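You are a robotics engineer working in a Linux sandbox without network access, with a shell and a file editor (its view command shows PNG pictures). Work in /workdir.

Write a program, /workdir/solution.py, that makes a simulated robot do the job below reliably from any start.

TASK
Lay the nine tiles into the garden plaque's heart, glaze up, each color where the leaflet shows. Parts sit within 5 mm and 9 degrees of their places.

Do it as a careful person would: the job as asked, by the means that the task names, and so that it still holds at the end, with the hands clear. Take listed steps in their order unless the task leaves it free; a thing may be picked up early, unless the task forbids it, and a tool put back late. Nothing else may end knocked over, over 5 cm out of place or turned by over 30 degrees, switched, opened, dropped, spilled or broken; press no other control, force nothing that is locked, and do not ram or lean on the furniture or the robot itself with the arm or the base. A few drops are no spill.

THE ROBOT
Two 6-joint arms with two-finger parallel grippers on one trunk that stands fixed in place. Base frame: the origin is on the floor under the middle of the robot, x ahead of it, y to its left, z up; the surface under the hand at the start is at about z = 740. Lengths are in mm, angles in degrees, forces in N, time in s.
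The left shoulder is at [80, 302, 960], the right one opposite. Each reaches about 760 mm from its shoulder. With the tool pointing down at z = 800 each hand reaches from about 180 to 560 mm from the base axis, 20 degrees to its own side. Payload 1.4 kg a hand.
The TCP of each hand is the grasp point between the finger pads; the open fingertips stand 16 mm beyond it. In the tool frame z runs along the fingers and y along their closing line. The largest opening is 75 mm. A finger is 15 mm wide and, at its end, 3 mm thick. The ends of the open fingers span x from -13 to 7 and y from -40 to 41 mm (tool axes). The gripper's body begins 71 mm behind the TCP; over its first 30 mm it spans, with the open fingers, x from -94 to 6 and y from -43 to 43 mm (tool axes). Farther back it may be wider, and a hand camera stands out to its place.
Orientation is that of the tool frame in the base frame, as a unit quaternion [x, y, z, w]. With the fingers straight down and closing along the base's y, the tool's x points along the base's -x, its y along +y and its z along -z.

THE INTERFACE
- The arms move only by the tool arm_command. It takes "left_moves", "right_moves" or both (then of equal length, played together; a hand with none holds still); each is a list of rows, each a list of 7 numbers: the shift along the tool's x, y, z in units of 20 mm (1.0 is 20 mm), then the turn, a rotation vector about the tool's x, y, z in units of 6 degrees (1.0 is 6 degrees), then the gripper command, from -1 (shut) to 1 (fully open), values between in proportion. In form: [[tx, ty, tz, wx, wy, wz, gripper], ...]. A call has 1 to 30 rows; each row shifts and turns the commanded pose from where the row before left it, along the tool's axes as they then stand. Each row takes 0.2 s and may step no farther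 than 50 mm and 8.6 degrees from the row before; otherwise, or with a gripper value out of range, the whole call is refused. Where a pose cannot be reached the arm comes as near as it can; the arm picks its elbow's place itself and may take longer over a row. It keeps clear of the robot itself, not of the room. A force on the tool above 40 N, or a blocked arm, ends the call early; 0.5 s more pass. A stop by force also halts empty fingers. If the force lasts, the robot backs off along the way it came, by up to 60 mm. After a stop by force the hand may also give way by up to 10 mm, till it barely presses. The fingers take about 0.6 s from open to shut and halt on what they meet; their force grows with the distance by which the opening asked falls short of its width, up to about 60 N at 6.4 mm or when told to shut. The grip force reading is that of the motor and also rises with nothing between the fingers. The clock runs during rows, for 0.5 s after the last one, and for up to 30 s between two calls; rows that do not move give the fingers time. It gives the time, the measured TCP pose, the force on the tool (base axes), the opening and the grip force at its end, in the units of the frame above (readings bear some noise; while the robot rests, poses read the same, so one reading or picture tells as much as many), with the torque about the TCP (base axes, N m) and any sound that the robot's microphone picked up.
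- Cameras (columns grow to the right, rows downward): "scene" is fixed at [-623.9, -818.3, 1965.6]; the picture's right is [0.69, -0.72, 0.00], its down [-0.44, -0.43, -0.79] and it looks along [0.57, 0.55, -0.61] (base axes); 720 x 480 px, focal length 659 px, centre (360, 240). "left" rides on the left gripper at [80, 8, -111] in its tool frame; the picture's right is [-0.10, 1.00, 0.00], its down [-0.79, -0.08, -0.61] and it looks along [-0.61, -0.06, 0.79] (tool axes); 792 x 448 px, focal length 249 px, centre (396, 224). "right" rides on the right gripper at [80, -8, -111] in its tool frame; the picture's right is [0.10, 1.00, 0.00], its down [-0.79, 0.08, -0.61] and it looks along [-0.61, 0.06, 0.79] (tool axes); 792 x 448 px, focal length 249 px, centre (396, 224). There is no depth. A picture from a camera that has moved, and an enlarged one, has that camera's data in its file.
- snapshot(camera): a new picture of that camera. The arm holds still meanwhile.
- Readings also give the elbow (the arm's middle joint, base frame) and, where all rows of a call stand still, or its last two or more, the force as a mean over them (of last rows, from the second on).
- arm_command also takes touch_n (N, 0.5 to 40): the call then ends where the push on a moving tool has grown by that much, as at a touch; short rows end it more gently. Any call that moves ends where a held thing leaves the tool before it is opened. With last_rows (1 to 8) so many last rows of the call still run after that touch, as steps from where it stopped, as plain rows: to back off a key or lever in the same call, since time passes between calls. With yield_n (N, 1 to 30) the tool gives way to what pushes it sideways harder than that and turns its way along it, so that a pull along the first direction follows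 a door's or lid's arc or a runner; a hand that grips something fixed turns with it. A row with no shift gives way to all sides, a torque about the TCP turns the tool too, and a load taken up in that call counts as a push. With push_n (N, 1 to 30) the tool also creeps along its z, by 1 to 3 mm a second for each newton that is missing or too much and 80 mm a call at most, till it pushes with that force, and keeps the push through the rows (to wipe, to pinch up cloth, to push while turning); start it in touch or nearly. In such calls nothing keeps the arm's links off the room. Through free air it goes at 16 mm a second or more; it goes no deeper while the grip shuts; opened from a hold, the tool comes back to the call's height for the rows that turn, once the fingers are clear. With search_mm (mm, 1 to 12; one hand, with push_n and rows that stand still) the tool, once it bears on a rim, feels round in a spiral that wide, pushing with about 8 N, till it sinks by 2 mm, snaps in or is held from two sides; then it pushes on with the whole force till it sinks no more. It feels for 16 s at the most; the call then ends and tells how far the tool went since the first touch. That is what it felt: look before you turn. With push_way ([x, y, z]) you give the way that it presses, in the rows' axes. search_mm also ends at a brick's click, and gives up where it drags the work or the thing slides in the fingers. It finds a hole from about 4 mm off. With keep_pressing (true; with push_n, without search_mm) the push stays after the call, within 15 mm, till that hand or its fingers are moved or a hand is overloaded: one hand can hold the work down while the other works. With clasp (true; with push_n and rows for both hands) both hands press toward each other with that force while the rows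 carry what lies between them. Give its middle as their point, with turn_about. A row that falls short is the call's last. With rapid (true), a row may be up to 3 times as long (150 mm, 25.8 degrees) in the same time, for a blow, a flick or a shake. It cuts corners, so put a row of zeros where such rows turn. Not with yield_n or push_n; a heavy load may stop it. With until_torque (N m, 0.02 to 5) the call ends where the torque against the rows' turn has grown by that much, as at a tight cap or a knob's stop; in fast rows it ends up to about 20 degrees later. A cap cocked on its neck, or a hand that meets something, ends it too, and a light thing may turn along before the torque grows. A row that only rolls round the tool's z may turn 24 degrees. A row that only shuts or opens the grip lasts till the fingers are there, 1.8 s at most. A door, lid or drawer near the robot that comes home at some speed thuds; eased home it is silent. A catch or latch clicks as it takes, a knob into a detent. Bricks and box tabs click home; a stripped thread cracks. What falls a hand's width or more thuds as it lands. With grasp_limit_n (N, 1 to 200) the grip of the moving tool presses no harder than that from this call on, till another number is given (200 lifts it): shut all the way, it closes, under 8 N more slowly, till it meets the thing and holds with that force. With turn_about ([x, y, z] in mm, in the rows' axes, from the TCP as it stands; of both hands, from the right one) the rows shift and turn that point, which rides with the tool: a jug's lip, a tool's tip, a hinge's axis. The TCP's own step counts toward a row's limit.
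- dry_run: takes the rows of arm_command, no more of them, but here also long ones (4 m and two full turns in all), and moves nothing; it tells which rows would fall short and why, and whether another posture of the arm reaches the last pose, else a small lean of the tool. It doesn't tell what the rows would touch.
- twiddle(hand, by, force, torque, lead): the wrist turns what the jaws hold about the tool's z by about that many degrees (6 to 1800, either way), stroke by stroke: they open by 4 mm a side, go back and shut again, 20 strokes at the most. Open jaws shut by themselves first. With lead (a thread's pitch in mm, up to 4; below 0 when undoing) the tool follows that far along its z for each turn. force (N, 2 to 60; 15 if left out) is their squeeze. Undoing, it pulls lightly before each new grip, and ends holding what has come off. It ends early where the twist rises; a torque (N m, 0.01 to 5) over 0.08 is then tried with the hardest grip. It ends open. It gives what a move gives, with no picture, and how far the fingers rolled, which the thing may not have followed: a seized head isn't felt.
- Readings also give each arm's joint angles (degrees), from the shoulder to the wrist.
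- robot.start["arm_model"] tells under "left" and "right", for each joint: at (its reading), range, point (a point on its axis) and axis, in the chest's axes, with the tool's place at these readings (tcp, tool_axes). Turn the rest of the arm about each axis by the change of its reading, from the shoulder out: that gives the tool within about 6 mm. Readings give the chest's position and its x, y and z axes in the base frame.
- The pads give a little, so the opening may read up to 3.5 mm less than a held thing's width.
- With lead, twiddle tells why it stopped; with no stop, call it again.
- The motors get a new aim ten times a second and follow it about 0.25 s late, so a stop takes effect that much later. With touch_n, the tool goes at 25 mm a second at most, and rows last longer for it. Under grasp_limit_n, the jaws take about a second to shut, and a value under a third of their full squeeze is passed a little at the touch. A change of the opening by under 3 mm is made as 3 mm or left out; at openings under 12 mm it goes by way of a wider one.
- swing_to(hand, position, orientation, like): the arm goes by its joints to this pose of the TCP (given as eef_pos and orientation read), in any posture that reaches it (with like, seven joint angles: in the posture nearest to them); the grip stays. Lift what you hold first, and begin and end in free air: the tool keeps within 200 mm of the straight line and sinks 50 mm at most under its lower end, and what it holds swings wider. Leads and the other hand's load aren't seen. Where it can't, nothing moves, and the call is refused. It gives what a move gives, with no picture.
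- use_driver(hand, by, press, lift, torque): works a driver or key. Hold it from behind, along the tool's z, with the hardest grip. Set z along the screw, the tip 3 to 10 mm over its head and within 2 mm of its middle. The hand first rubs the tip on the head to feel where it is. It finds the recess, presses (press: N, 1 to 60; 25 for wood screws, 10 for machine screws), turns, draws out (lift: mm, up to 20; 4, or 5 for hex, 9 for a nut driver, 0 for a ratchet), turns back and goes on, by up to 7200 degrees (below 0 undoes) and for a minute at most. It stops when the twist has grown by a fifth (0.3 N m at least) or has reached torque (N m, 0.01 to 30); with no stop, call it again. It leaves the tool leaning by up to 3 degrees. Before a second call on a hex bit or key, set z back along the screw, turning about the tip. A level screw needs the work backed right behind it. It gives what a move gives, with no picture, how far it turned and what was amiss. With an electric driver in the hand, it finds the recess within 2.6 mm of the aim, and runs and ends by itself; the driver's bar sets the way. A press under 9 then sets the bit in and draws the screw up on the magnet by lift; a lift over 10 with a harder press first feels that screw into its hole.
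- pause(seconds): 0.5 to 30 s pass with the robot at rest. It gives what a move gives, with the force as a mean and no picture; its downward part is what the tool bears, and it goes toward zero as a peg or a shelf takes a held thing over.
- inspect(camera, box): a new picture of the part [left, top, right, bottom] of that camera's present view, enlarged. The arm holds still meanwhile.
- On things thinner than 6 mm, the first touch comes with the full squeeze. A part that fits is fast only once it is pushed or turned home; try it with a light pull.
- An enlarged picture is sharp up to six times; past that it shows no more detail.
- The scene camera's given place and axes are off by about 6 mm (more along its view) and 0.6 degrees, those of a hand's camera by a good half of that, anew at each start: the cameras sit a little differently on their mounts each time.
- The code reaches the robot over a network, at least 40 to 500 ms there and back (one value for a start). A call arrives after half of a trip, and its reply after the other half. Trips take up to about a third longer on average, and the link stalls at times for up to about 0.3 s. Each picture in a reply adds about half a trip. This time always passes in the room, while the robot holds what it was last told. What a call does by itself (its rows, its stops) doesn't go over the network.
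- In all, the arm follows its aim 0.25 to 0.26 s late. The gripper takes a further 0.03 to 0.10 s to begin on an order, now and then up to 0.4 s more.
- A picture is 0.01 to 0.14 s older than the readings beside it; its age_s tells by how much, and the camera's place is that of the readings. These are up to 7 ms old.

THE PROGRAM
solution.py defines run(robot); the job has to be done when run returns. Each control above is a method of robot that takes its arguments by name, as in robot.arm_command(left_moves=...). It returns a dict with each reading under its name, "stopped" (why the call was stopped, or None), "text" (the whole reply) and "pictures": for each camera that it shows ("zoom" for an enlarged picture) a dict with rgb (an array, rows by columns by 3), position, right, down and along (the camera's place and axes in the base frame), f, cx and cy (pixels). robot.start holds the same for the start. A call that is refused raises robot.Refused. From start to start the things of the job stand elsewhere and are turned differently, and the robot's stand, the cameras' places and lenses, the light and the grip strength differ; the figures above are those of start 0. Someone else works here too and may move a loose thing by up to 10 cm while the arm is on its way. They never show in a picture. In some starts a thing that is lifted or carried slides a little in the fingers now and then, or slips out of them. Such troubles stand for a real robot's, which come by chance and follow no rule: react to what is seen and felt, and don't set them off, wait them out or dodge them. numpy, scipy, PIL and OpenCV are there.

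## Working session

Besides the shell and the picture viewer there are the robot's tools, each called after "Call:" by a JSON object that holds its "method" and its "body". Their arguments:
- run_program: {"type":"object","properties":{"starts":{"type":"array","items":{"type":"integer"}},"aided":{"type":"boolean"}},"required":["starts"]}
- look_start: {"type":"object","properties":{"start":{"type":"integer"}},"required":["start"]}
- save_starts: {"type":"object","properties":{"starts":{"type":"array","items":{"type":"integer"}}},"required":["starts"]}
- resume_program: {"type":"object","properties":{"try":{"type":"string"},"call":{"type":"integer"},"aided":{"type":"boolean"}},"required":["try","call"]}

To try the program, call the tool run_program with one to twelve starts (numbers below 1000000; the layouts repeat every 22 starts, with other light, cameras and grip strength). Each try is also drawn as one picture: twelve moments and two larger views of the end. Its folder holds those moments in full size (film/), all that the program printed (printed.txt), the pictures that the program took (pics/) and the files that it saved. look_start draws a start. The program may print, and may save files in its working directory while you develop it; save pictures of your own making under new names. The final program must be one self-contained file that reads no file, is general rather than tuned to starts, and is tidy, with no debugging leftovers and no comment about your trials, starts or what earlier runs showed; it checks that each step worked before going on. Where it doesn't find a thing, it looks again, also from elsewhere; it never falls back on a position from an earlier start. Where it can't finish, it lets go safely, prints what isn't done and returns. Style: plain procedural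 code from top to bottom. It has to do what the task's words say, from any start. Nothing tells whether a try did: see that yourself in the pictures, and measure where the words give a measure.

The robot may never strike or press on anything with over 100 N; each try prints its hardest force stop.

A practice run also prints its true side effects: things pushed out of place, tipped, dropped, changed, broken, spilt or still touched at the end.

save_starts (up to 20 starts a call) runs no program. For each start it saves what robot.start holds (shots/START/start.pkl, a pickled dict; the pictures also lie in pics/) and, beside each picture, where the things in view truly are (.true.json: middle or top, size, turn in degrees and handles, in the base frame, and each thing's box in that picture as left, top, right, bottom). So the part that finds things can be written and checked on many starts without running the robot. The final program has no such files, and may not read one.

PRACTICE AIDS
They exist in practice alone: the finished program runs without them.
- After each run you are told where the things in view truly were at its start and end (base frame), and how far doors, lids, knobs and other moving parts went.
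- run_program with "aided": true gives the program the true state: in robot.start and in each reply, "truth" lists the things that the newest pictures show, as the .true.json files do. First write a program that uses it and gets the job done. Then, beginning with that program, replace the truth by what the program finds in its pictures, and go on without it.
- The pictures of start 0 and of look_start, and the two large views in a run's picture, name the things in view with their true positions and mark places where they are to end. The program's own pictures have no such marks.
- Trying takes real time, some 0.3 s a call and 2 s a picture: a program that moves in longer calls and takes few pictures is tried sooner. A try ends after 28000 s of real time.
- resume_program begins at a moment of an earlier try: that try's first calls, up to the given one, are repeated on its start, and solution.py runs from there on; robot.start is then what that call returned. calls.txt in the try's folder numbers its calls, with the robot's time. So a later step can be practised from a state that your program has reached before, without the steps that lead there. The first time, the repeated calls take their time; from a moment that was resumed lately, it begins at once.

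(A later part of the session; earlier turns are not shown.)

```bash
cd /workdir && ls -la . src dev runs | head -120 && cat src/a_core.py
```

```text
.:
total 76
drwxr-xr-x 10 agent agent  4096 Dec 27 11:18 .
drwxr-xr-x 22 root  root   4096 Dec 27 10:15 ..
drwxr-xr-x  2 agent agent  4096 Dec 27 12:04 __pycache__
drwxr-xr-x  2 agent agent  4096 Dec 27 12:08 dev
drwxr-xr-x  2 agent agent  4096 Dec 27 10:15 pics
drwxr-xr-x 26 agent agent  4096 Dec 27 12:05 runs
drwxr-xr-x 24 agent agent  4096 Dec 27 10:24 shots
-rw-r--r--  1 agent agent 35033 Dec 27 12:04 solution.py
drwxr-xr-x  2 agent agent  4096 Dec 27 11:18 src
drwxr-xr-x  3 agent agent  4096 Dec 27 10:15 start0
drwxr-xr-x  2 agent agent  4096 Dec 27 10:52 tmp

dev:
total 148
drwxr-xr-x  2 agent agent 4096 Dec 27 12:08 .
drwxr-xr-x 10 agent agent 4096 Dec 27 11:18 ..
-rwxr-xr-x  1 agent agent  122 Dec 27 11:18 build.sh
-rw-r--r--  1 agent agent 3592 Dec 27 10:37 cal0.py
-rw-r--r--  1 agent agent 1554 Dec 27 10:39 cal1.py
-rw-r--r--  1 agent agent 1328 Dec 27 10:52 cal2.py
-rw-r--r--  1 agent agent 1862 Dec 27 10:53 cal3.py
-rw-r--r--  1 agent agent  862 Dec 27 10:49 col0.py
-rw-r--r--  1 agent agent 6067 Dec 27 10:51 core.py
-rw-r--r--  1 agent agent 1776 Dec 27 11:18 harness.py
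-rw-r--r--  1 agent agent  891 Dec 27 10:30 kin0.py
-rw-r--r--  1 agent agent 2263 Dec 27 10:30 kin1.py
-rw-r--r--  1 agent agent 2841 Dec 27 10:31 lib0.py
-rw-r--r--  1 agent agent 2068 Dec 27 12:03 load.py
-rw-r--r--  1 agent agent 1805 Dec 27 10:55 mot0.py
-rw-r--r--  1 agent agent  918 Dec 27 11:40 plot.py
-rw-r--r--  1 agent agent  695 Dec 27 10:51 t1.py
-rw-r--r--  1 agent agent  558 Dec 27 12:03 t10.py
-rw-r--r--  1 agent agent  366 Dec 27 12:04 t11.py
-rw-r--r--  1 agent agent 1319 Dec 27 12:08 t12.py
-rw-r--r--  1 agent agent  505 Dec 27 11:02 t2.py
-rw-r--r--  1 agent agent 1629 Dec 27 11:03 t3.py
-rw-r--r--  1 agent agent 1644 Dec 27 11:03 t4.py
-rw-r--r--  1 agent agent  975 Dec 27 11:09 t5.py
-rw-r--r--  1 agent agent 1002 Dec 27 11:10 t6.py
-rw-r--r--  1 agent agent  775 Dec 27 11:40 t7.py
-rw-r--r--  1 agent agent  749 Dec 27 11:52 t8.py
-rw-r--r--  1 agent agent  597 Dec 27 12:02 t9.py
-rw-r--r--  1 agent agent 7736 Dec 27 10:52 vis.py
-rw-r--r--  1 agent agent 2094 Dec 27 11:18 x1.py
-rw-r--r--  1 agent agent 2179 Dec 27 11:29 x2.py
-rw-r--r--  1 agent agent 1999 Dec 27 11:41 x3.py
-rw-r--r--  1 agent agent 2471 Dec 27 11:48 x4.py
-rw-r--r--  1 agent agent 2771 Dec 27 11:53 x5.py
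-rw-r--r--  1 agent agent 1397 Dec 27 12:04 x6.py

runs:
total 104
drwxr-xr-x 26 agent agent 4096 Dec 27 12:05 .
drwxr-xr-x 10 agent agent 4096 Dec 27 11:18 ..
drwxr-xr-x  3 agent agent 4096 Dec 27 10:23 002_start1
drwxr-xr-x  4 agent agent 4096 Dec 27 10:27 004_start5
drwxr-xr-x  4 agent agent 4096 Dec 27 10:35 005_start5
drwxr-xr-x  4 agent agent 4096 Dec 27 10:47 006_start1
drwxr-xr-x  4 agent agent 4096 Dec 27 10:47 006_start14
drwxr-xr-x  4 agent agent 4096 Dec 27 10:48 006_start8
drwxr-xr-x  4 agent agent 4096 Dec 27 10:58 007_start1
drwxr-xr-x  4 agent agent 4096 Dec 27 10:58 007_start2
drwxr-xr-x  4 agent agent 4096 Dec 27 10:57 007_start3
drwxr-xr-x  4 agent agent 4096 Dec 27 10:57 007_start4
drwxr-xr-x  4 agent agent 4096 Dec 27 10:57 007_start6
drwxr-xr-x  4 agent agent 4096 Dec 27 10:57 007_start7
drwxr-xr-x  4 agent agent 4096 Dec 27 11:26 008_start10
drwxr-xr-x  4 agent agent 4096 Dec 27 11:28 008_start17
drwxr-xr-x  4 agent agent 4096 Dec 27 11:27 008_start21
drwxr-xr-x  4 agent agent 4096 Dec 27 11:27 008_start3
drwxr-xr-x  4 agent agent 4096 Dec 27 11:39 009_start10
drwxr-xr-x  4 agent agent 4096 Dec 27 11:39 009_start3
drwxr-xr-x  4 agent agent 4096 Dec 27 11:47 010_start3
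drwxr-xr-x  4 agent agent 4096 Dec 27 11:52 011_start3
drwxr-xr-x  4 agent agent 4096 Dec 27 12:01 012_start10
drwxr-xr-x  4 agent agent 4096 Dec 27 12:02 012_start17
drwxr-xr-x  4 agent agent 4096 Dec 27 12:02 012_start3
drwxr-xr-x  4 agent agent 4096 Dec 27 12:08 013_start10

src:
total 56
drwxr-xr-x  2 agent agent 4096 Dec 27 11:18 .
drwxr-xr-x 10 agent agent 4096 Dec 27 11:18 ..
-rw-r--r--  1 agent agent 9174 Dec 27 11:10 a_core.py
-rw-r--r--  1 agent agent 9612 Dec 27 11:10 b_vision.py
-rw-r--r--  1 agent agent 4145 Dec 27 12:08 c_find.py
-rw-r--r--  1 agent agent 5039 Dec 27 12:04 d_move.py
-rw-r--r--  1 agent agent 4662 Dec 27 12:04 e_learn.py
from types import SimpleNamespace as Record

import cv2
import numpy as np
from scipy.optimize import least_squares
from scipy.spatial import ConvexHull
from scipy.spatial.transform import Rotation

TABLE = 740.0
UP = np.array([0.0, 0.0, 1.0])


# ---------------------------------------------------------------- frames

def pose(position=(0, 0, 0), turn=(0, 0, 0)):
    frame = np.eye(4)
    frame[:3, :3] = cv2.Rodrigues(np.radians(np.asarray(turn, float)))[0]
    frame[:3, 3] = position
    return frame


def apply(frame, points):
    return points @ frame[:3, :3].T + frame[:3, 3]


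def inverse(frame):
    return np.linalg.inv(frame)


def nudged(frame, step):
    """The frame shifted by step[:3] and turned about its own origin by step[3:], in base axes."""
    moved = pose(turn=step[3:]) @ frame
    moved[:3, 3] = frame[:3, 3] + step[:3]
    return moved


def shifted(frame, shift):
    return pose(shift) @ frame


def between(a, b):
    """The step that nudges frame a onto frame b."""
    turn = Rotation.from_matrix(b[:3, :3] @ a[:3, :3].T).as_rotvec(degrees=True)
    return np.r_[b[:3, 3] - a[:3, 3], turn]


def direction(angle):
    return np.array([np.cos(np.radians(angle)), np.sin(np.radians(angle)), 0.0])


def bearing(vector):
    return np.degrees(np.arctan2(vector[1], vector[0]))


def tool_pose(position, heading, lean):
    """Fingers down, closing across the heading, their tips leaning out along it."""
    return pose(position, (0, 0, heading)) @ pose(turn=(0, 180 - lean, 0))


# ---------------------------------------------------------------- arm kinematics

SIDE = {"left": 1, "right": -1}
UPPER_ARM, FOREARM, CRANK = 264.0, np.hypot(245, 60), np.arctan2(60, 245)
JOINT_LOW = np.array([-148, -88, 34, -88, 2, -118])
JOINT_HIGH = np.array([173, 118, 175, 88, 178, 118])


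def shoulder(hand):
    return np.array([60.0, 300.0 * SIDE[hand], 960.0])


def forward(hand, q):
    s = SIDE[hand]
    frame = pose(shoulder(hand), (0, 0, -s * q[0]))
    for position, turn in (((20, 0, 0), (0, q[1] - 90, 0)), ((UPPER_ARM, 0, 0), (0, q[2], 0)),
                           ((245, 0, 60), (0, q[3], 0)), ((74, 0, 0), (0, 0, s * (q[4] - 90))),
                           ((166.3, 0, 0), (-s * q[5], 0, 0)), ((0, 0, -44), (0, 90, 0))):
        frame = frame @ pose(position, turn)
    return frame


def backward(hand, tool):
    """Joint angles for a tool pose; out of reach, those of the stretched arm."""
    s = SIDE[hand]
    x, y, z = tool[:3, :3].T
    wrist = tool[:3, 3] - 166.3 * z - 44 * x - shoulder(hand)
    heading = bearing(wrist)
    out, across = direction(heading), direction(heading + 90)
    pitch = np.arctan2(-z[2], z @ out)
    under = -np.sin(pitch) * out - np.cos(pitch) * UP
    reach, height = wrist @ out - 20 - 74 * np.cos(pitch), wrist[2] + 74 * np.sin(pitch)
    bend = np.arccos(np.clip((reach ** 2 + height ** 2 - UPPER_ARM ** 2 - FOREARM ** 2)
                             / (2 * UPPER_ARM * FOREARM), -1, 1))
    raised = np.arctan2(height, reach) + np.arctan2(FOREARM * np.sin(bend), UPPER_ARM + FOREARM * np.cos(bend))
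    return np.r_[-s * heading, np.degrees([np.pi / 2 - raised, bend + CRANK, pitch + raised - bend - CRANK,
                                           np.pi / 2 + s * np.arcsin(np.clip(z @ across, -1, 1)),
                                           -s * np.arctan2(-under @ y, under @ x)])]


def nominal_mount(hand):
    s = SIDE[hand]
    along, right = (v / np.linalg.norm(v) for v in (np.array([-80, -8 * s, 104]), np.array([-0.1 * s, 1, 0])))
    frame = pose((80, 8 * s, -111))
    frame[:3, :3] = np.c_[right, np.cross(along, right), along]
    return frame


def tool_at(arm, q):
    """Where the tool truly is at these joint readings, by the arm's calibration."""
    return shifted(forward(arm.hand, q + arm.zero), arm.stand)


def joints_at(arm, tool):
    return backward(arm.hand, shifted(tool, -arm.stand)) - arm.zero


def leeway(arm, tool):
    """Degrees left to the nearest joint limit; below zero the pose is out of reach."""
    q = joints_at(arm, tool)
    return min((q - JOINT_LOW).min(), (JOINT_HIGH - q).min(), q[2] + arm.zero[2] - JOINT_LOW[2])


# ---------------------------------------------------------------- shapes

UNIT, GROUT, THICK, BEVEL = 54.0, 1.0, 15.0, 0.3
RADIUS, RIM, FLOOR, TIP, PLAY = 120.0, 18.0, 12.0, 94.5, 0.35


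def arc(centre, radius, start, end, step):
    angles = np.radians(np.linspace(start, end, round((end - start) / step) + 1))
    return np.asarray(centre) + radius * np.c_[np.cos(angles), np.sin(angles)]


def sector(centre, start, end):
    return np.vstack([[centre], arc(centre, 1, start, end, 7.5)])


# The leaflet's pattern in its order of laying, in tile units along the heart's straight sides from its tip.
PATTERN = {
    "green": [(1, 0), (2, 0), (2, 1)],
    "blue": [(0, 0), (1, 0), (2, 1), (1, 1)],
    "teal": [(0, 0), (1, 1), (1, 2), (0, 2)],
    "white": [(1, 1), (2, 1), (2, 2), (1, 2)],
    "red": sector((1, 2), 90, 180),
    "pink": sector((1, 2), 0, 90),
    "purple": sector((2, 1), -90, -45),
    "yellow": sector((2, 1), -45, 0),
    "orange": sector((2, 1), 0, 90),
}


def normals_of(outline):
    along = np.roll(outline, -1, 0) - outline
    return np.c_[along[:, 1], -along[:, 0]] / np.linalg.norm(along, axis=1)[:, None]


def inset(outline, by):
    normal = normals_of(outline)
    before = np.roll(normal, 1, 0)
    return outline - by * (normal + before) / (1 + (normal * before).sum(1))[:, None]


def at_height(outline, z):
    return np.c_[outline, np.full(len(outline), z)]


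def prism(outline, low, high):
    return np.vstack([at_height(outline, low), at_height(outline, high)])


def hull_planes(points):
    return np.unique(ConvexHull(points).equations.round(5), axis=0)


def edge_points(a, b, spacing, faces=(UP, UP), needed=0):
    """Rows along an edge: point, tangent, its two faces' normals, and how many of them must face the camera."""
    a, b = np.asarray(a, float), np.asarray(b, float)
    length = np.linalg.norm(b - a)
    count = max(1, round(length / spacing))
    return [np.r_[a + (b - a) * (k + 0.5) / count, (b - a) / length, faces[0], faces[1], needed] for k in range(count)]


def wall_edges(outline, low, high, spacing, facing=1, bevel=0.0):
    """The edges of a prism, or with facing -1 those of a recess."""
    rows = []
    normals = facing * at_height(normals_of(outline), 0)
    inner = inset(outline, bevel)
    for a, b, corner, normal, before in zip(inner, np.roll(inner, -1, 0), outline, normals, np.roll(normals, 1, 0)):
        rows += edge_points((*a, high - bevel), (*b, high - bevel), spacing, (normal, UP), 1)
        rows += edge_points((*a, low + bevel), (*b, low + bevel), spacing, (normal, -facing * UP), 1 + (facing < 0))
        if facing > 0 and normal @ before < 0.9:
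            rows += edge_points((*corner, low + 1), (*corner, high - 1), spacing, (normal, before), 1)
    return np.array(rows)


def make_tile(name):
    """A tile about its centre of mass; place is where it belongs in the plaque's frame."""
    outline = inset(UNIT * np.array(PATTERN[name], float), GROUT)
    moments = cv2.moments(outline.astype(np.float32))
    middle = np.array([moments["m10"], moments["m01"]]) / moments["m00"]
    outline = outline - middle
    corners = prism(outline, -THICK / 2, THICK / 2)
    return Record(name=name, outline=outline, corners=corners, planes=hull_planes(corners), height=THICK / 2,
                  radius=(moments["m00"] / np.pi) ** 0.5, pose=None,
                  edges=wall_edges(outline, -THICK / 2, THICK / 2, 2.5, bevel=BEVEL),
                  place=pose((*(middle - TIP / 2 ** 0.5), FLOOR + THICK / 2)))


def make_plaque():
    lobe = arc((2, 1), 1, -90, 90, 5)
    heart = inset(UNIT * np.vstack([[(0, 0)], lobe, lobe[-2::-1, ::-1]]), -PLAY) - TIP / 2 ** 0.5
    disc = arc((0, 0), RADIUS, 0, 357, 3)
    return Record(name="plaque", outline=heart, corners=prism(disc[::4], 0, RIM), height=0.0, radius=RADIUS,
                  planes=hull_planes(prism(disc[::4], 0, FLOOR - 1)), pose=None,
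                  edges=np.vstack([wall_edges(heart, FLOOR, RIM, 4, facing=-1), wall_edges(disc, 0, RIM, 6)]))


def make_fingers(width):
    """The fingers' outline as their own camera sees it, in the tool frame."""
    y = width / 2
    lines = np.array([[(6.5, y + 2.65, 14), (6.5, y + 7, -10)], [(4.5, y, 15.6), (-3, y, 15.6)],
                      [(-5, y, 14.8), (-13, y, 6.8)]])
    rows = [row for s in (1, -1) for a, b in lines * (1, s, 1) for row in edge_points(a, b, 0.7)]
    return Record(name="fingers", edges=np.array(rows), pose=np.eye(4))


def hand_hulls(width):
    """Convex pieces that enclose the fingers and the gripper's body, in the tool frame."""
    def ring(s, z, back, thick):
        return [(x, s * (width / 2 + y), z) for x in (back, 7.5) for y in (-0.7, thick)]

    hulls = [ring(s, 16.7, -5, 3.2) + ring(s, -12, -33, 8) for s in (1, -1)]
    hulls += [ring(s, -12, -33, 8) + ring(s, -66, -88, 34) + ring(s, -76, -94, 34) for s in (1, -1)]
    hulls.append([(x, y, z) for x in (-96, 8) for y in (-54, 54) for z in (-62, -125)])
    return [np.array(hull, float) for hull in hulls]
```

```bash
cd /workdir && cat src/b_vision.py src/c_find.py
```

```text
# ---------------------------------------------------------------- seeing

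# Hue, its tolerance, and the least saturation of each glaze.
HUES = {"red": (3, 16, 0.2), "orange": (21, 16, 0.2), "yellow": (47, 18, 0.15), "green": (135, 30, 0.35),
        "teal": (189, 20, 0.2), "blue": (222, 24, 0.2), "purple": (265, 28, 0.15), "pink": (333, 26, 0.08)}
LEVEL = np.array([1, 1, 1e-3, 1e-3, 1e-3, 1])


def make_view(picture, camera, tool=None, width=None):
    """A picture with its camera; free marks the pixels that the hand does not cover."""
    view = Record(image=picture["rgb"].astype(np.float32), f=picture["f"], camera=camera, distances=None,
                  centre=np.array([picture["cx"], picture["cy"]]) - 0.5)
    view.free = np.zeros(view.image.shape[:2], np.uint8)
    view.free[3:-3, 3:-3] = 1
    for hull in hand_hulls(width) if tool is not None else ():
        pixels = project(view, apply(tool, hull))[0]
        cv2.fillConvexPoly(view.free, cv2.convexHull(pixels.round().astype(np.int32)), 0)
    return view


def project(view, points):
    local = (points - view.camera[:3, 3]) @ view.camera[:3, :3]
    depth = np.maximum(local[:, 2], 1.0)
    return view.f * local[:, :2] / depth[:, None] + view.centre, depth


def at_level(view, pixel, z):
    ray = view.camera[:3, :3] @ np.r_[(pixel - view.centre) / view.f, 1]
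    return view.camera[:3, 3] + ray * (z - view.camera[2, 3]) / ray[2]


def look_up(image, pixels):
    grid = pixels.clip(-9, 9999).astype(np.float32).reshape(len(pixels), -1, 2)
    return cv2.remap(image, grid, None, cv2.INTER_LINEAR).reshape(pixels.shape[:-1] + image.shape[2:])


def inside(outline, points):
    a, b = outline[None], np.roll(outline, -1, 0)[None]
    x, y = points[:, :1], points[:, 1:2]
    crosses = (a[..., 1] > y) != (b[..., 1] > y)
    at = a[..., 0] + (y - a[..., 1]) * (b[..., 0] - a[..., 0]) / np.where(crosses, b[..., 1] - a[..., 1], 1)
    return (crosses & (x < at)).sum(1) % 2 == 1


def hidden(body, eye, points):
    """Which of the points the body hides from the eye."""
    back = inverse(body.pose)
    eye, points = apply(back, eye), apply(back, points)
    start = points @ body.planes[:, :3].T + body.planes[:, 3] - 0.3
    rate = (eye - points) @ body.planes[:, :3].T
    t = -start / np.where(np.abs(rate) < 1e-9, 1e-9, rate)
    covered = np.where(rate < 0, t, 0).max(1).clip(0) < np.where(rate >= 0, t, 1).min(1).clip(None, 1)
    if body.name == "plaque":
        low = points[:, 2] < RIM - 1
        rim = points[low] + (eye - points[low]) * ((RIM - points[low, 2]) / (eye[2] - points[low, 2]))[:, None]
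        covered[low] = (np.hypot(*rim[:, :2].T) < RADIUS - 1) & ~inside(body.outline, rim)
    return covered


def facing_edges(view, body, frame):
    ray = apply(inverse(frame), view.camera[:3, 3]) - body.edges[:, :3]
    ray /= np.linalg.norm(ray, axis=1)[:, None]
    seen = sum((ray * body.edges[:, k:k + 3]).sum(1) > 0.03 for k in (6, 9))
    return body.edges[seen >= body.edges[:, 12]]


def visible_edges(view, body, others):
    rows = facing_edges(view, body, body.pose)
    points = apply(body.pose, rows[:, :3])
    pixels, depth = project(view, points)
    keep = (depth > 20) & (look_up(view.free, pixels) > 0)
    for other in others:
        if other.pose is not None and (other is not body or body.name == "plaque") and keep.any():
            keep[keep] = ~hidden(other, view.camera[:3, 3], points[keep])
    return rows[keep]


def edge_geometry(view, frame, rows):
    """Edge points in space and in the picture, their normals there, and pixels along these per mm of shift."""
    points = apply(frame, rows[:, :3])
    pixels, depth = project(view, points)
    along = project(view, points + 0.5 * rows[:, 3:6] @ frame[:3, :3].T)[0] - pixels
    normal = along[:, ::-1] * (1, -1) / (np.linalg.norm(along, axis=1)[:, None] + 1e-9)
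    slope = np.c_[normal * view.f, -(normal * (pixels - view.centre)).sum(1)] / depth[:, None]
    return points, pixels, normal, slope @ view.camera[:3, :3].T


def find_edges(view, pixels, normal, window):
    """Offset along each normal to the likeliest colour step, and how clear that step is."""
    offsets = np.arange(-np.ceil(window) - 5, np.ceil(window) + 6)
    line = pixels[:, None] + normal[:, None] * offsets[None, :, None]
    along = normal[:, None, ::-1] * (-1, 1)
    profile = sum(look_up(view.image, line + k * along) for k in range(-2, 3)) / 5
    rise = np.linalg.norm(profile[:, 2:] - profile[:, :-2], axis=2) / 2
    rise = rise[:, 3:-3] - 0.8 * np.minimum(rise[:, :-6], rise[:, 6:])
    before, peak, after, offsets = rise[:, :-2], rise[:, 1:-1], rise[:, 2:], offsets[5:-5]
    merit = ((peak >= before) & (peak > after) & (peak > 1.5)) * peak / (np.abs(peak) + 6)
    merit *= np.exp(-2 * (offsets / window) ** 2)
    row, best = np.arange(len(pixels)), merit.argmax(1)
    a, b, c = before[row, best], peak[row, best], after[row, best]
    fine = np.clip(0.5 * (a - c) / np.minimum(a - 2 * b + c, -1e-6), -0.5, 0.5)
    return offsets[best] + fine, (merit[row, best] > 0) * b / (np.abs(b) + 3)


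def fit(view, bodies, spreads, camera_spread, others, windows):
    """Move the camera and the bodies onto the picture's edges; spreads say how far each may be off (mm, degrees)."""
    start = [view.camera] + [body.pose for body in bodies]
    prior = 1 / np.concatenate([camera_spread, *spreads]) ** 2
    for window in windows:
        matches = []
        for k, body in enumerate(bodies):
            rows = visible_edges(view, body, others)
            if len(rows):
                _, pixels, normal, _ = edge_geometry(view, body.pose, rows)
                offset, weight = find_edges(view, pixels, normal, window)
                matches.append((k, rows, pixels + offset[:, None] * normal, weight))
        scale = max(0.6, window / 4)
        for _ in range(3):
            now = [view.camera] + [body.pose for body in bodies]
            stiffness = np.diag(prior)
            pull = prior * np.concatenate([between(a, b) for a, b in zip(now, start)])
            for k, rows, found, weight in matches:
                points, pixels, normal, slope = edge_geometry(view, bodies[k].pose, rows)
                miss = ((found - pixels) * normal).sum(1)
                weight = weight / (1 + (miss / scale) ** 2) ** 2 / (4 * scale ** 2)
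                levers = [np.c_[slope, np.radians(np.cross(points - frame[:3, 3], slope))]
                          for frame in (view.camera, bodies[k].pose)]
                jacobian, columns = np.c_[-levers[0], levers[1]], np.r_[0:6, 6 * k + 6:6 * k + 12]
                stiffness[np.ix_(columns, columns)] += (jacobian.T * weight) @ jacobian
                pull[columns] += jacobian.T @ (weight * miss)
            steps = np.linalg.solve(stiffness, pull).reshape(-1, 6)
            view.camera = nudged(view.camera, steps[0])
            for body, step in zip(bodies, steps[1:]):
                body.pose = nudged(body.pose, step)


def support(view, body, others):
    """The share of the body's visible edges that the picture bears out; less where few are visible."""
    rows = visible_edges(view, body, others)
    if len(rows) == 0:
        return 0.0
    _, pixels, normal, slope = edge_geometry(view, body.pose, rows)
    offset, weight = find_edges(view, pixels, normal, 3)
    good = (np.abs(offset) < np.maximum(1.0, 0.4 * np.linalg.norm(slope, axis=1))) & (weight > 0.3)
    return good.sum() / max(len(rows), 0.2 * len(body.edges))


def edge_distances(view):
    """For each of twelve directions, every pixel's distance to an edge that faces that way."""
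    if view.distances is None:
        smooth = cv2.GaussianBlur(view.image, (0, 0), 0.9)
        gx, gy = cv2.Sobel(smooth, -1, 1, 0), cv2.Sobel(smooth, -1, 0, 1)
        strongest = np.argmax(gx ** 2 + gy ** 2, axis=2)[..., None]
        gx, gy = (np.take_along_axis(g, strongest, 2)[..., 0] for g in (gx, gy))
        edges = cv2.Canny(gx.astype(np.int16), gy.astype(np.int16), 14, 30, L2gradient=True) > 0
        angle = np.degrees(np.arctan2(gy, gx))
        view.distances = [cv2.distanceTransform(np.uint8(~edges | (np.abs((angle - a + 90) % 180 - 90) > 18)),
                                                cv2.DIST_L2, 3) for a in range(0, 180, 15)]
    return view.distances


def slide(view, body, frames, reach, slack):
    """Slide the body's outline in each frame over the picture; gives (score, pixel of its origin, frame), best first."""
    middle = project(view, frames[0][None, :3, 3])[0][0]
    corner = middle.round().astype(int)
    span = int(np.abs(project(view, apply(frames[0], body.edges[:, :3]))[0] - middle).max().clip(0, 300) * 1.5)
    half = span + reach
    cut = np.array([[1.0, 0, half - corner[0]], [0, 1, half - corner[1]]])
    maps = [cv2.warpAffine(np.where(view.free, np.exp(-(d / slack) ** 2), np.float32(0.3)), cut, (2 * half + 1,) * 2,
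                           flags=cv2.INTER_NEAREST, borderValue=0.3) for d in edge_distances(view)]
    found = []
    for frame in frames:
        rows = facing_edges(view, body, frame)
        _, pixels, normal, _ = edge_geometry(view, frame, rows[::1 + len(rows) // 90])
        ways = np.round(bearing(normal.T) / 15).astype(int) % 12
        places = (pixels - corner + span).round().clip(0, 2 * span).astype(int)
        score = sum(maps[way][y:y + 2 * reach + 1, x:x + 2 * reach + 1] for way, (x, y) in zip(ways, places))
        _, best, _, where = cv2.minMaxLoc(score)
        found.append((best / len(ways), project(view, frame[None, :3, 3])[0][0] + where - reach, frame))
    return sorted(found, key=lambda item: -item[0])


def likeness(colours, name):
    """How well RGB colours suit the named thing, from 0 to 1."""
    hue, saturation, value = np.moveaxis(cv2.cvtColor(colours / np.float32(255), cv2.COLOR_RGB2HSV), -1, 0)
    if name == "plaque":
        return np.clip((0.2 - saturation) / 0.08, 0, 1) * (value > 0.3) * (value < 0.85)
    if name == "white":
        return np.clip((0.2 - saturation) / 0.08, 0, 1) * np.clip((value - 0.6) / 0.2, 0, 1)
    middle, width, palest = HUES[name]
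    off = np.abs((hue - middle + 180) % 360 - 180)
    return np.clip(2 - 2 * off / width, 0, 1) * np.clip((saturation - palest) / 0.1, 0, 1) * (value > 0.2)


def likely_spots(view, body, count):
    """Places on the table where a patch of the body's colour and size stands out."""
    x, y = np.meshgrid(np.arange(150, 870, 3.0), np.arange(-720, 720, 3.0))
    points = np.stack([x, y, np.full(x.shape, TABLE + THICK - 3)], -1)
    pixels, depth = project(view, points.reshape(-1, 3))
    pixels = pixels.reshape(*x.shape, 2)
    seen = (look_up(view.free, pixels) > 0) & (depth.reshape(x.shape) > 20)
    patch = np.float32(likeness(look_up(view.image, pixels), body.name) * seen)
    inner, outer = (cv2.GaussianBlur(patch, (0, 0), body.radius * k / 3) for k in (0.5, 1.3))
    merit = inner - outer
    spots = []
    for _ in range(count):
        _, best, _, (column, row) = cv2.minMaxLoc(merit)
        if best > 0.04:
            spots.append(points[row, column])
        cv2.circle(merit, (column, row), int(body.radius / 2), 0, -1)
    return spots


def colour_match(view, tile):
    """How much of the tile's silhouette has its colour."""
    corners = project(view, apply(tile.pose, tile.corners))[0].clip(-2000, 3000)
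    mask = cv2.fillConvexPoly(np.zeros_like(view.free), cv2.convexHull(corners.round().astype(np.int32)), 1)
    colours = view.image[mask & view.free > 0]
    return likeness(colours[None], tile.name).mean() if len(colours) else 0.0


def search(view, body, spot, level, reach):
    """Poses of the body lying flat on a level near the spot, at any turn, best first."""
    spot = np.array([spot[0], spot[1], level + body.height])
    scale = view.f / project(view, spot[None])[1][0]
    frames = [pose(spot, (0, 0, turn)) for turn in range(0, 360, 6)]
    found = slide(view, body, frames, int(min(reach * scale, 90)) + 2, max(1.5, 0.06 * body.radius * scale))
    return [shifted(frame, at_level(view, pixel, spot[2]) - spot) for _, pixel, frame in found]


def find_plaque(view, plaque):
    """Search a view whose camera may be far off; leaves plaque and camera at the best fit and gives its support."""
    given, best = view.camera, (0.0, view.camera, plaque.pose)
    for tilt in ((0, 0), (3, 0), (-3, 0), (0, 3), (0, -3), (4, 4), (-4, -4), (4, -4), (-4, 4)):
        view.camera = tilted = nudged(given, np.r_[0, 0, 0, tilt, 0])
        for frame in [frame for spot in likely_spots(view, plaque, 2)
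                      for frame in search(view, plaque, spot, TABLE, 50)[:2]]:
            view.camera, plaque.pose = tilted, frame
            fit(view, [plaque], [40 * LEVEL], [10, 10, 10, 3, 3, 3], [plaque], (20, 16, 12, 8, 5, 3, 2))
            best = max(best, (support(view, plaque, [plaque]), view.camera, plaque.pose), key=lambda item: item[0])
        if best[0] > 0.85:
            break
    score, view.camera, plaque.pose = best
    return score


def likelihood(view, tile, others):
    """How surely the view shows the tile at its pose: by its edges and by its colour."""
    return support(view, tile, others) * min(1.0, 0.3 + 2 * colour_match(view, tile))


def best_fit(view, tile, frames, spread, camera_spread, others, windows):
    """Fit the tile from each of the frames; leaves it and the camera at the best fit and gives its likelihood."""
    given, best = view.camera, (0.0, view.camera, tile.pose)
    for frame in frames:
        view.camera, tile.pose = given, frame
        fit(view, [tile], [spread], camera_spread, others, windows)
        best = max(best, (likelihood(view, tile, others), view.camera, tile.pose), key=lambda item: item[0])
    score, view.camera, tile.pose = best
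    return score
```

```bash
cd /workdir && cat src/d_move.py src/e_learn.py dev/harness.py dev/load.py dev/build.sh
```

```text
# ---------------------------------------------------------------- moving

FRICTION = np.array([0.35, 0.9, 0.85, 0.5, 0.45, 0.4])
FINE = np.array([0.08, 0.16, 0.2, 0.09, 0.1, 0.3])


class Setback(Exception):
    """A step did not go as planned."""


def stated_camera(picture):
    frame = pose(picture["position"])
    frame[:3, :3] = Rotation.from_matrix(np.c_[picture["right"], picture["down"], picture["along"]]).as_matrix()
    return frame


def make_arm(robot, hand):
    q = np.delete(robot.start["arm_model"][hand]["at"], 2)
    mount = inverse(forward(hand, q)) @ stated_camera(robot.start["pictures"][hand])
    return Record(hand=hand, q=q, aim=q, grip=1.0, width=75.0, zero=np.zeros(6), stand=np.zeros(3),
                  stated_mount=mount, mount=mount, lag=np.array([-FRICTION, FRICTION]), sightings=[])


def jacobian(arm, point=None):
    """Shift of the point (the TCP if none) and turn of the tool, per degree of each joint."""
    tool = tool_at(arm, arm.q)
    held = np.eye(4) if point is None else inverse(tool) @ pose(point)
    return np.array([between(tool @ held, tool_at(arm, arm.q + 0.1 * unit) @ held) / 0.1 for unit in np.eye(6)]).T


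def take_readings(arm, reply):
    """The joint readings are coarse, so the TCP reading refines them."""
    arm.q = np.delete(reply[arm.hand + "_joint angles"], 2)
    slope = jacobian(arm)[:3]
    miss = reply[arm.hand + "_eef_pos"] - forward(arm.hand, arm.q)[:3, 3]
    arm.q = arm.q + slope.T @ np.linalg.solve(slope @ slope.T + 25 * np.eye(3), miss)
    arm.width = reply[arm.hand + "_gripper_width"]


def send(cell, arm, aims, pace=1.0, **options):
    """Command the joint aims one after the other, in rows short enough for the interface."""
    frames = [forward(arm.hand, arm.aim)]
    for before, after in zip([arm.aim, *aims], aims):
        step = between(frames[-1], forward(arm.hand, after))
        count = int(max(np.linalg.norm(step[:3]) / 42, np.linalg.norm(step[3:]) / 7.5) / pace) + 1
        frames += [forward(arm.hand, q) for q in np.linspace(before, after, count + 1)[1:]]
    steps = [between(np.eye(4), inverse(a) @ b) for a, b in zip(frames, frames[1:])]
    rows = [[*map(float, step / (20, 20, 20, 6, 6, 6)), float(arm.grip)] for step in steps]
    for first in range(0, len(rows), 30):
        reply = cell.robot.arm_command(**{arm.hand + "_moves": rows[first:first + 30]}, **options)
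        take_readings(arm, reply)
        if reply["stopped"]:
            arm.aim = arm.q
            raise Setback(f"the {arm.hand} arm was stopped: {reply['stopped']}")
    arm.aim = aims[-1]


def set_fingers(cell, arm, width, **options):
    arm.grip = np.clip(width / 37.5 - 1, -1, 1)
    send(cell, arm, [arm.aim] * 3, **options)


def swing_coordinates(arm, tool):
    """Radius, azimuth and height about the shoulder, and the tool's attitude against that azimuth."""
    offset = tool[:3, 3] - shoulder(arm.hand)
    attitude = pose(turn=(0, 0, -bearing(offset))) @ tool @ pose(turn=(0, -180, 0))
    return np.r_[np.hypot(*offset[:2]), bearing(offset), offset[2],
                 Rotation.from_matrix(attitude[:3, :3]).as_euler("ZYX", degrees=True)]


def swing_pose(arm, radius, azimuth, height, turn, lean, roll):
    """The pose at these coordinates, drawn in toward the shoulder as far as reach demands."""
    attitude = pose(turn=(0, 0, azimuth + turn)) @ pose(turn=(0, lean, 0)) @ pose(turn=(roll, 0, 0))
    for shorter in np.arange(radius, radius - 120, -3.0):
        tool = shifted(attitude @ pose(turn=(0, 180, 0)), shoulder(arm.hand) + shorter * direction(azimuth) + height * UP)
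        if backward(arm.hand, shifted(tool, -arm.stand))[2] > JOINT_LOW[2] - 4:
            break
    return tool


def travel(cell, arm, stops, pace=1.0):
    """Swing the tool through the poses, with its height and attitude changing evenly between them."""
    aims, here = [], tool_at(arm, arm.q)
    for there in stops:
        a, b = swing_coordinates(arm, here), swing_coordinates(arm, there)
        count = int(np.linalg.norm((b - a) / (36, 4, 36, 6, 6, 6)) / pace) + 1
        aims += [joints_at(arm, swing_pose(arm, *c)) for c in np.linspace(a, b, count + 1)[1:]]
        here = there
    aims = np.clip(aims, JOINT_LOW - (0, 0, 10, 0, 0, 0), JOINT_HIGH)
    send(cell, arm, list(aims))


def settle(cell, arm, goal, tolerance, rounds=8):
    """Bring the joints to the goal against their friction, learning how far each lags behind its aim."""
    joints = np.arange(6)
    for _ in range(rounds):
        before = arm.q
        busy = np.abs(goal - before) > tolerance
        if not busy.any():
            return True
        way = (goal > before).astype(int)
        send(cell, arm, [np.where(busy, goal + arm.lag[way, joints], before + arm.lag.mean(0))])
        moved = (arm.q - before) * (2 * way - 1) > 0.06
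        learnt = np.where(moved, arm.aim - arm.q, arm.lag[way, joints] + (2 * way - 1) * 0.18 * FRICTION)
        arm.lag[way[busy], joints[busy]] = np.clip(learnt, -2.5 * FRICTION, 2.5 * FRICTION)[busy]
    return False


# ---------------------------------------------------------------- learning the arms

LOOSE = np.array([15, 15, 15, 3, 3, 3])
CALIBRATED = np.array([2.5, 2.5, 2.5, 0.4, 0.4, 0.4])


def look(cell, arm, around=None):
    """A view from the hand's camera; with points given, enlarged around them."""
    if around is None:
        picture = cell.robot.snapshot(camera=arm.hand)["pictures"][arm.hand]
    else:
        lens = cell.robot.start["pictures"][arm.hand]
        size = np.array(lens["rgb"].shape[1::-1])
        pixels = project(make_view(lens, tool_at(arm, arm.q) @ arm.mount), around)[0].clip(0, size)
        half = size * np.clip(((np.ptp(pixels, axis=0) + 24) / size).max(), 0.2, 1) / 2
        middle = ((pixels.min(0) + pixels.max(0)) / 2).clip(half, size - half)
        box = [int(round(v)) for v in (*(middle - half), *(middle + half))]
        picture = cell.robot.inspect(camera=arm.hand, box=box)["pictures"]["zoom"]
    arm.q = backward(arm.hand, stated_camera(picture) @ inverse(arm.stated_mount))
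    tool = tool_at(arm, arm.q)
    return make_view(picture, tool @ arm.mount, tool, arm.width)


def viewpoint(target, distance, heading, lean):
    """A tool pose whose camera has the target clear of the fingers."""
    tool = tool_pose((0, 0, 0), heading, lean)
    return shifted(tool, target - apply(tool, np.array([80, 0, -111]) + distance * np.array([-0.26, 0, 0.966])))


def sight_fingers(cell, arm):
    """Find how the camera sits on the hand from where it sees the open fingers."""
    fingers = make_fingers(arm.width)
    tips = np.array([(6, y, z) for y in (-52, 52) for z in (-8, 24)], float)
    view = look(cell, arm, apply(tool_at(arm, arm.q), tips))
    view.free[3:-3, 3:-3] = 1
    tries = []
    for depth in (-6, -3, 0, 3, 6):
        view.camera = shifted(arm.mount, depth * arm.mount[:3, 2])
        score, pixel, _ = slide(view, fingers, [fingers.pose], int(0.06 * view.f), 0.004 * view.f)[0]
        expected, distance = project(view, np.zeros((1, 3)))
        tries.append((score, shifted(view.camera, view.camera[:3, :2] @ (expected[0] - pixel) * distance[0] / view.f)))
    view.camera = max(tries, key=lambda item: item[0])[1]
    fit(view, [fingers], [np.full(6, 1e-3)], [3, 3, 3, 0.3, 0.3, 0.3], [], (6, 4, 3, 2))
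    if support(view, fingers, []) < 0.75:
        return False
    arm.mount = view.camera
    return True


def adjust(cell):
    """Fit the arms' joint offsets and the plaque's place to all sightings of the plaque."""
    arms = [arm for arm in cell.arms if arm.sightings]
    spread = np.tile([3, 3, 3, 3, 3, 3, 1.5, 1.5, 1.5], len(arms))

    def misses(x):
        cell.plaque.pose = pose((x[0], x[1], TABLE), (0, 0, x[2]))
        for arm, own in zip(arms, x[3:].reshape(-1, 9)):
            arm.zero, arm.stand = own[:6], own[6:]
        gaps = [between(tool_at(arm, q), cell.plaque.pose @ seen @ inverse(arm.mount)) / (1, 1, 1, 0.3, 0.3, 0.3)
                for arm in arms for q, seen in arm.sightings]
        return np.r_[np.ravel(gaps), x[3:] / spread]

    frame = cell.plaque.pose
    start = np.concatenate([[*frame[:2, 3], bearing(frame[:3, 0])]] + [np.r_[arm.zero, arm.stand] for arm in arms])
    return np.abs(misses(least_squares(misses, start, loss="soft_l1", f_scale=2, max_nfev=12).x)).max()


def sight_plaque(cell, arm):
    view, known = look(cell, arm), cell.plaque.pose
    cell.survey.append((arm, arm.q, view))
    if find_plaque(view, cell.plaque) < 0.8:
        cell.plaque.pose = known
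        return False
    arm.sightings.append((arm.q, inverse(cell.plaque.pose) @ view.camera))
    adjust(cell)
    return True


def rest_pose(arm):
    return tool_pose((300, 350 * SIDE[arm.hand], 950), 0, 0)


def calibrate(cell, arm):
    """Look at the fingers and, from several postures, at the plaque."""
    s, mounted = SIDE[arm.hand], False
    for y in (0, 150 * s, -100 * s, 350 * s):
        mounted = mounted or sight_fingers(cell, arm)
        travel(cell, arm, [viewpoint(np.array([500, y, TABLE]), 350, -35 * s, 18)])
        if sight_plaque(cell, arm) and mounted:
            break
    if not (mounted and arm.sightings):
        raise Setback(f"the {arm.hand} camera did not find the plaque and its own fingers")
    middle = cell.plaque.pose[:3, 3] + RIM * UP
    azimuth = bearing(middle - shoulder(arm.hand))
    for distance, turn, lean in ((400, 0, 42), (270, 55 * s, 28), (200, 0, 30), (250, -35 * s, 25), (290, 30 * s, 8)):
        travel(cell, arm, [viewpoint(middle, distance, azimuth + turn, lean)])
        sight_plaque(cell, arm)
    if len(arm.sightings) < 3:
        raise Setback(f"the {arm.hand} camera saw too little of the plaque")


# ==== dev harness
import pickle, time, traceback
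np.set_printoptions(precision=2, suppress=True, linewidth=200)
DEV = Record(looks=[], file=open('log.txt', 'w'), t=0.0, truth=None, reply=None, calls=0)
def log(*a):
    print('%6.1f' % DEV.t, *a, file=DEV.file, flush=True)
class Spy:
    def __init__(self, robot):
        self.r, self.start, self.Refused = robot, robot.start, robot.Refused
    def __getattr__(self, name):
        def call(**kw):
            reply = getattr(self.r, name)(**kw)
            DEV.calls += 1
            DEV.t = reply.get('time_s', DEV.t)
            if reply.get('truth') is not None: DEV.truth = reply['truth']
            if name == 'arm_command':
                DEV.reply = reply
                if reply['stopped'] or 'short' in reply['text'] or 'thud' in reply['text']: log('TEXT', reply['text'])
            return reply
        return call
_look = look
def look(cell, arm, around=None):
    view = _look(cell, arm, around)
    DEV.looks.append(dict(t=DEV.t, call=DEV.calls, hand=arm.hand, q=arm.q.copy(), width=arm.width, f=view.f, centre=view.centre, camera=view.camera,
        mount=arm.mount, png=cv2.imencode('.png', view.image.astype(np.uint8), [cv2.IMWRITE_PNG_COMPRESSION, 1])[1], truth=DEV.truth,
        poses={b.name: b.pose for b in [cell.plaque, *cell.tiles]}))
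    log('look', len(DEV.looks) - 1, arm.hand, 'f=%d' % view.f, 'call', DEV.calls)
    return view
def dump(cell):
    pickle.dump(dict(looks=DEV.looks, arms=[vars(a) for a in cell.arms], poses={b.name: b.pose for b in [cell.plaque, *cell.tiles]}), open('log.pkl', 'wb'))
def new_cell(robot):
    robot = Spy(robot)
    return Record(robot=robot, arms=[make_arm(robot, h) for h in SIDE], plaque=make_plaque(), tiles=[make_tile(n) for n in PATTERN], survey=[])
import glob,pickle,json,time,sys,os
for _f in sorted(glob.glob('/workdir/src/[a-w]_*.py')): exec(compile(open(_f).read(),_f,'exec'),globals())
np.set_printoptions(precision=2,suppress=True,linewidth=190)
def camera_of(p):
    out = np.eye(4)
    out[:3] = np.c_[p["right"], p["down"], p["along"], p["position"]]
    out[:3, :3] = Rotation.from_matrix(out[:3, :3]).as_matrix()
    return out
def draw(view, bodies, name=None, scale=2, others=None):
    im = cv2.resize(view.image.astype(np.uint8), None, fx=scale, fy=scale, interpolation=cv2.INTER_CUBIC)
    bodies=[b for b in bodies if b.pose is not None]
    for body in bodies:
        rows = visible_edges(view, body, [b for b in (others or bodies) if b.name!='fingers'])
        if not len(rows): continue
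        _, pixels, normal, _ = edge_geometry(view, body.pose, rows)
        offset, weight = find_edges(view, pixels, normal, 3)
        for u, o, w in zip(pixels, offset, weight):
            cv2.circle(im, tuple(((u + .5) * scale).astype(int)), 1, (0, 255, 0) if abs(o) < 1.2 and w > .3 else (255, 0, 0), -1)
    if name: save(im,name)
    return im
def save(im,name): cv2.imwrite('/workdir/tmp/' + name + '.png', np.ascontiguousarray(im[..., ::-1]))
def sheet(ims,cols,name):
    ims=list(ims);ims+=[ims[0]*0]*(-len(ims)%cols)
    save(np.vstack([np.hstack(ims[i:i+cols]) for i in range(0,len(ims),cols)]),name)
def truth(s):
    T={}
    for c in('scene','left','right'):
        for t in json.load(open(f'/workdir/shots/{s%22}/pics/000_{c}.true.json'))['things']: T[t['name'].split()[0] if 'tile' in t['name'] else t['name']]=t
    return T
def load_run(d):
    R=pickle.load(open(glob.glob(f'/workdir/runs/{d}/log.pkl')[0],'rb'));R['arms']={a['hand']:Record(**a) for a in R['arms']};return R
def view_of(R,i,final=True):
    e=R['looks'][i];arm=R['arms'][e['hand']]
    cam=tool_at(arm,e['q'])@arm.mount if final else e['camera']
    return make_view(dict(rgb=cv2.imdecode(e['png'],1),f=e['f'],cx=e['centre'][0]+.5,cy=e['centre'][1]+.5),cam,cam@inverse(arm.mount if final else e['mount']),e['width'])
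#!/bin/bash
cd /workdir && cat src/[a-w]_*.py dev/harness.py dev/$1.py > solution.py && python3 -m py_compile solution.py
```

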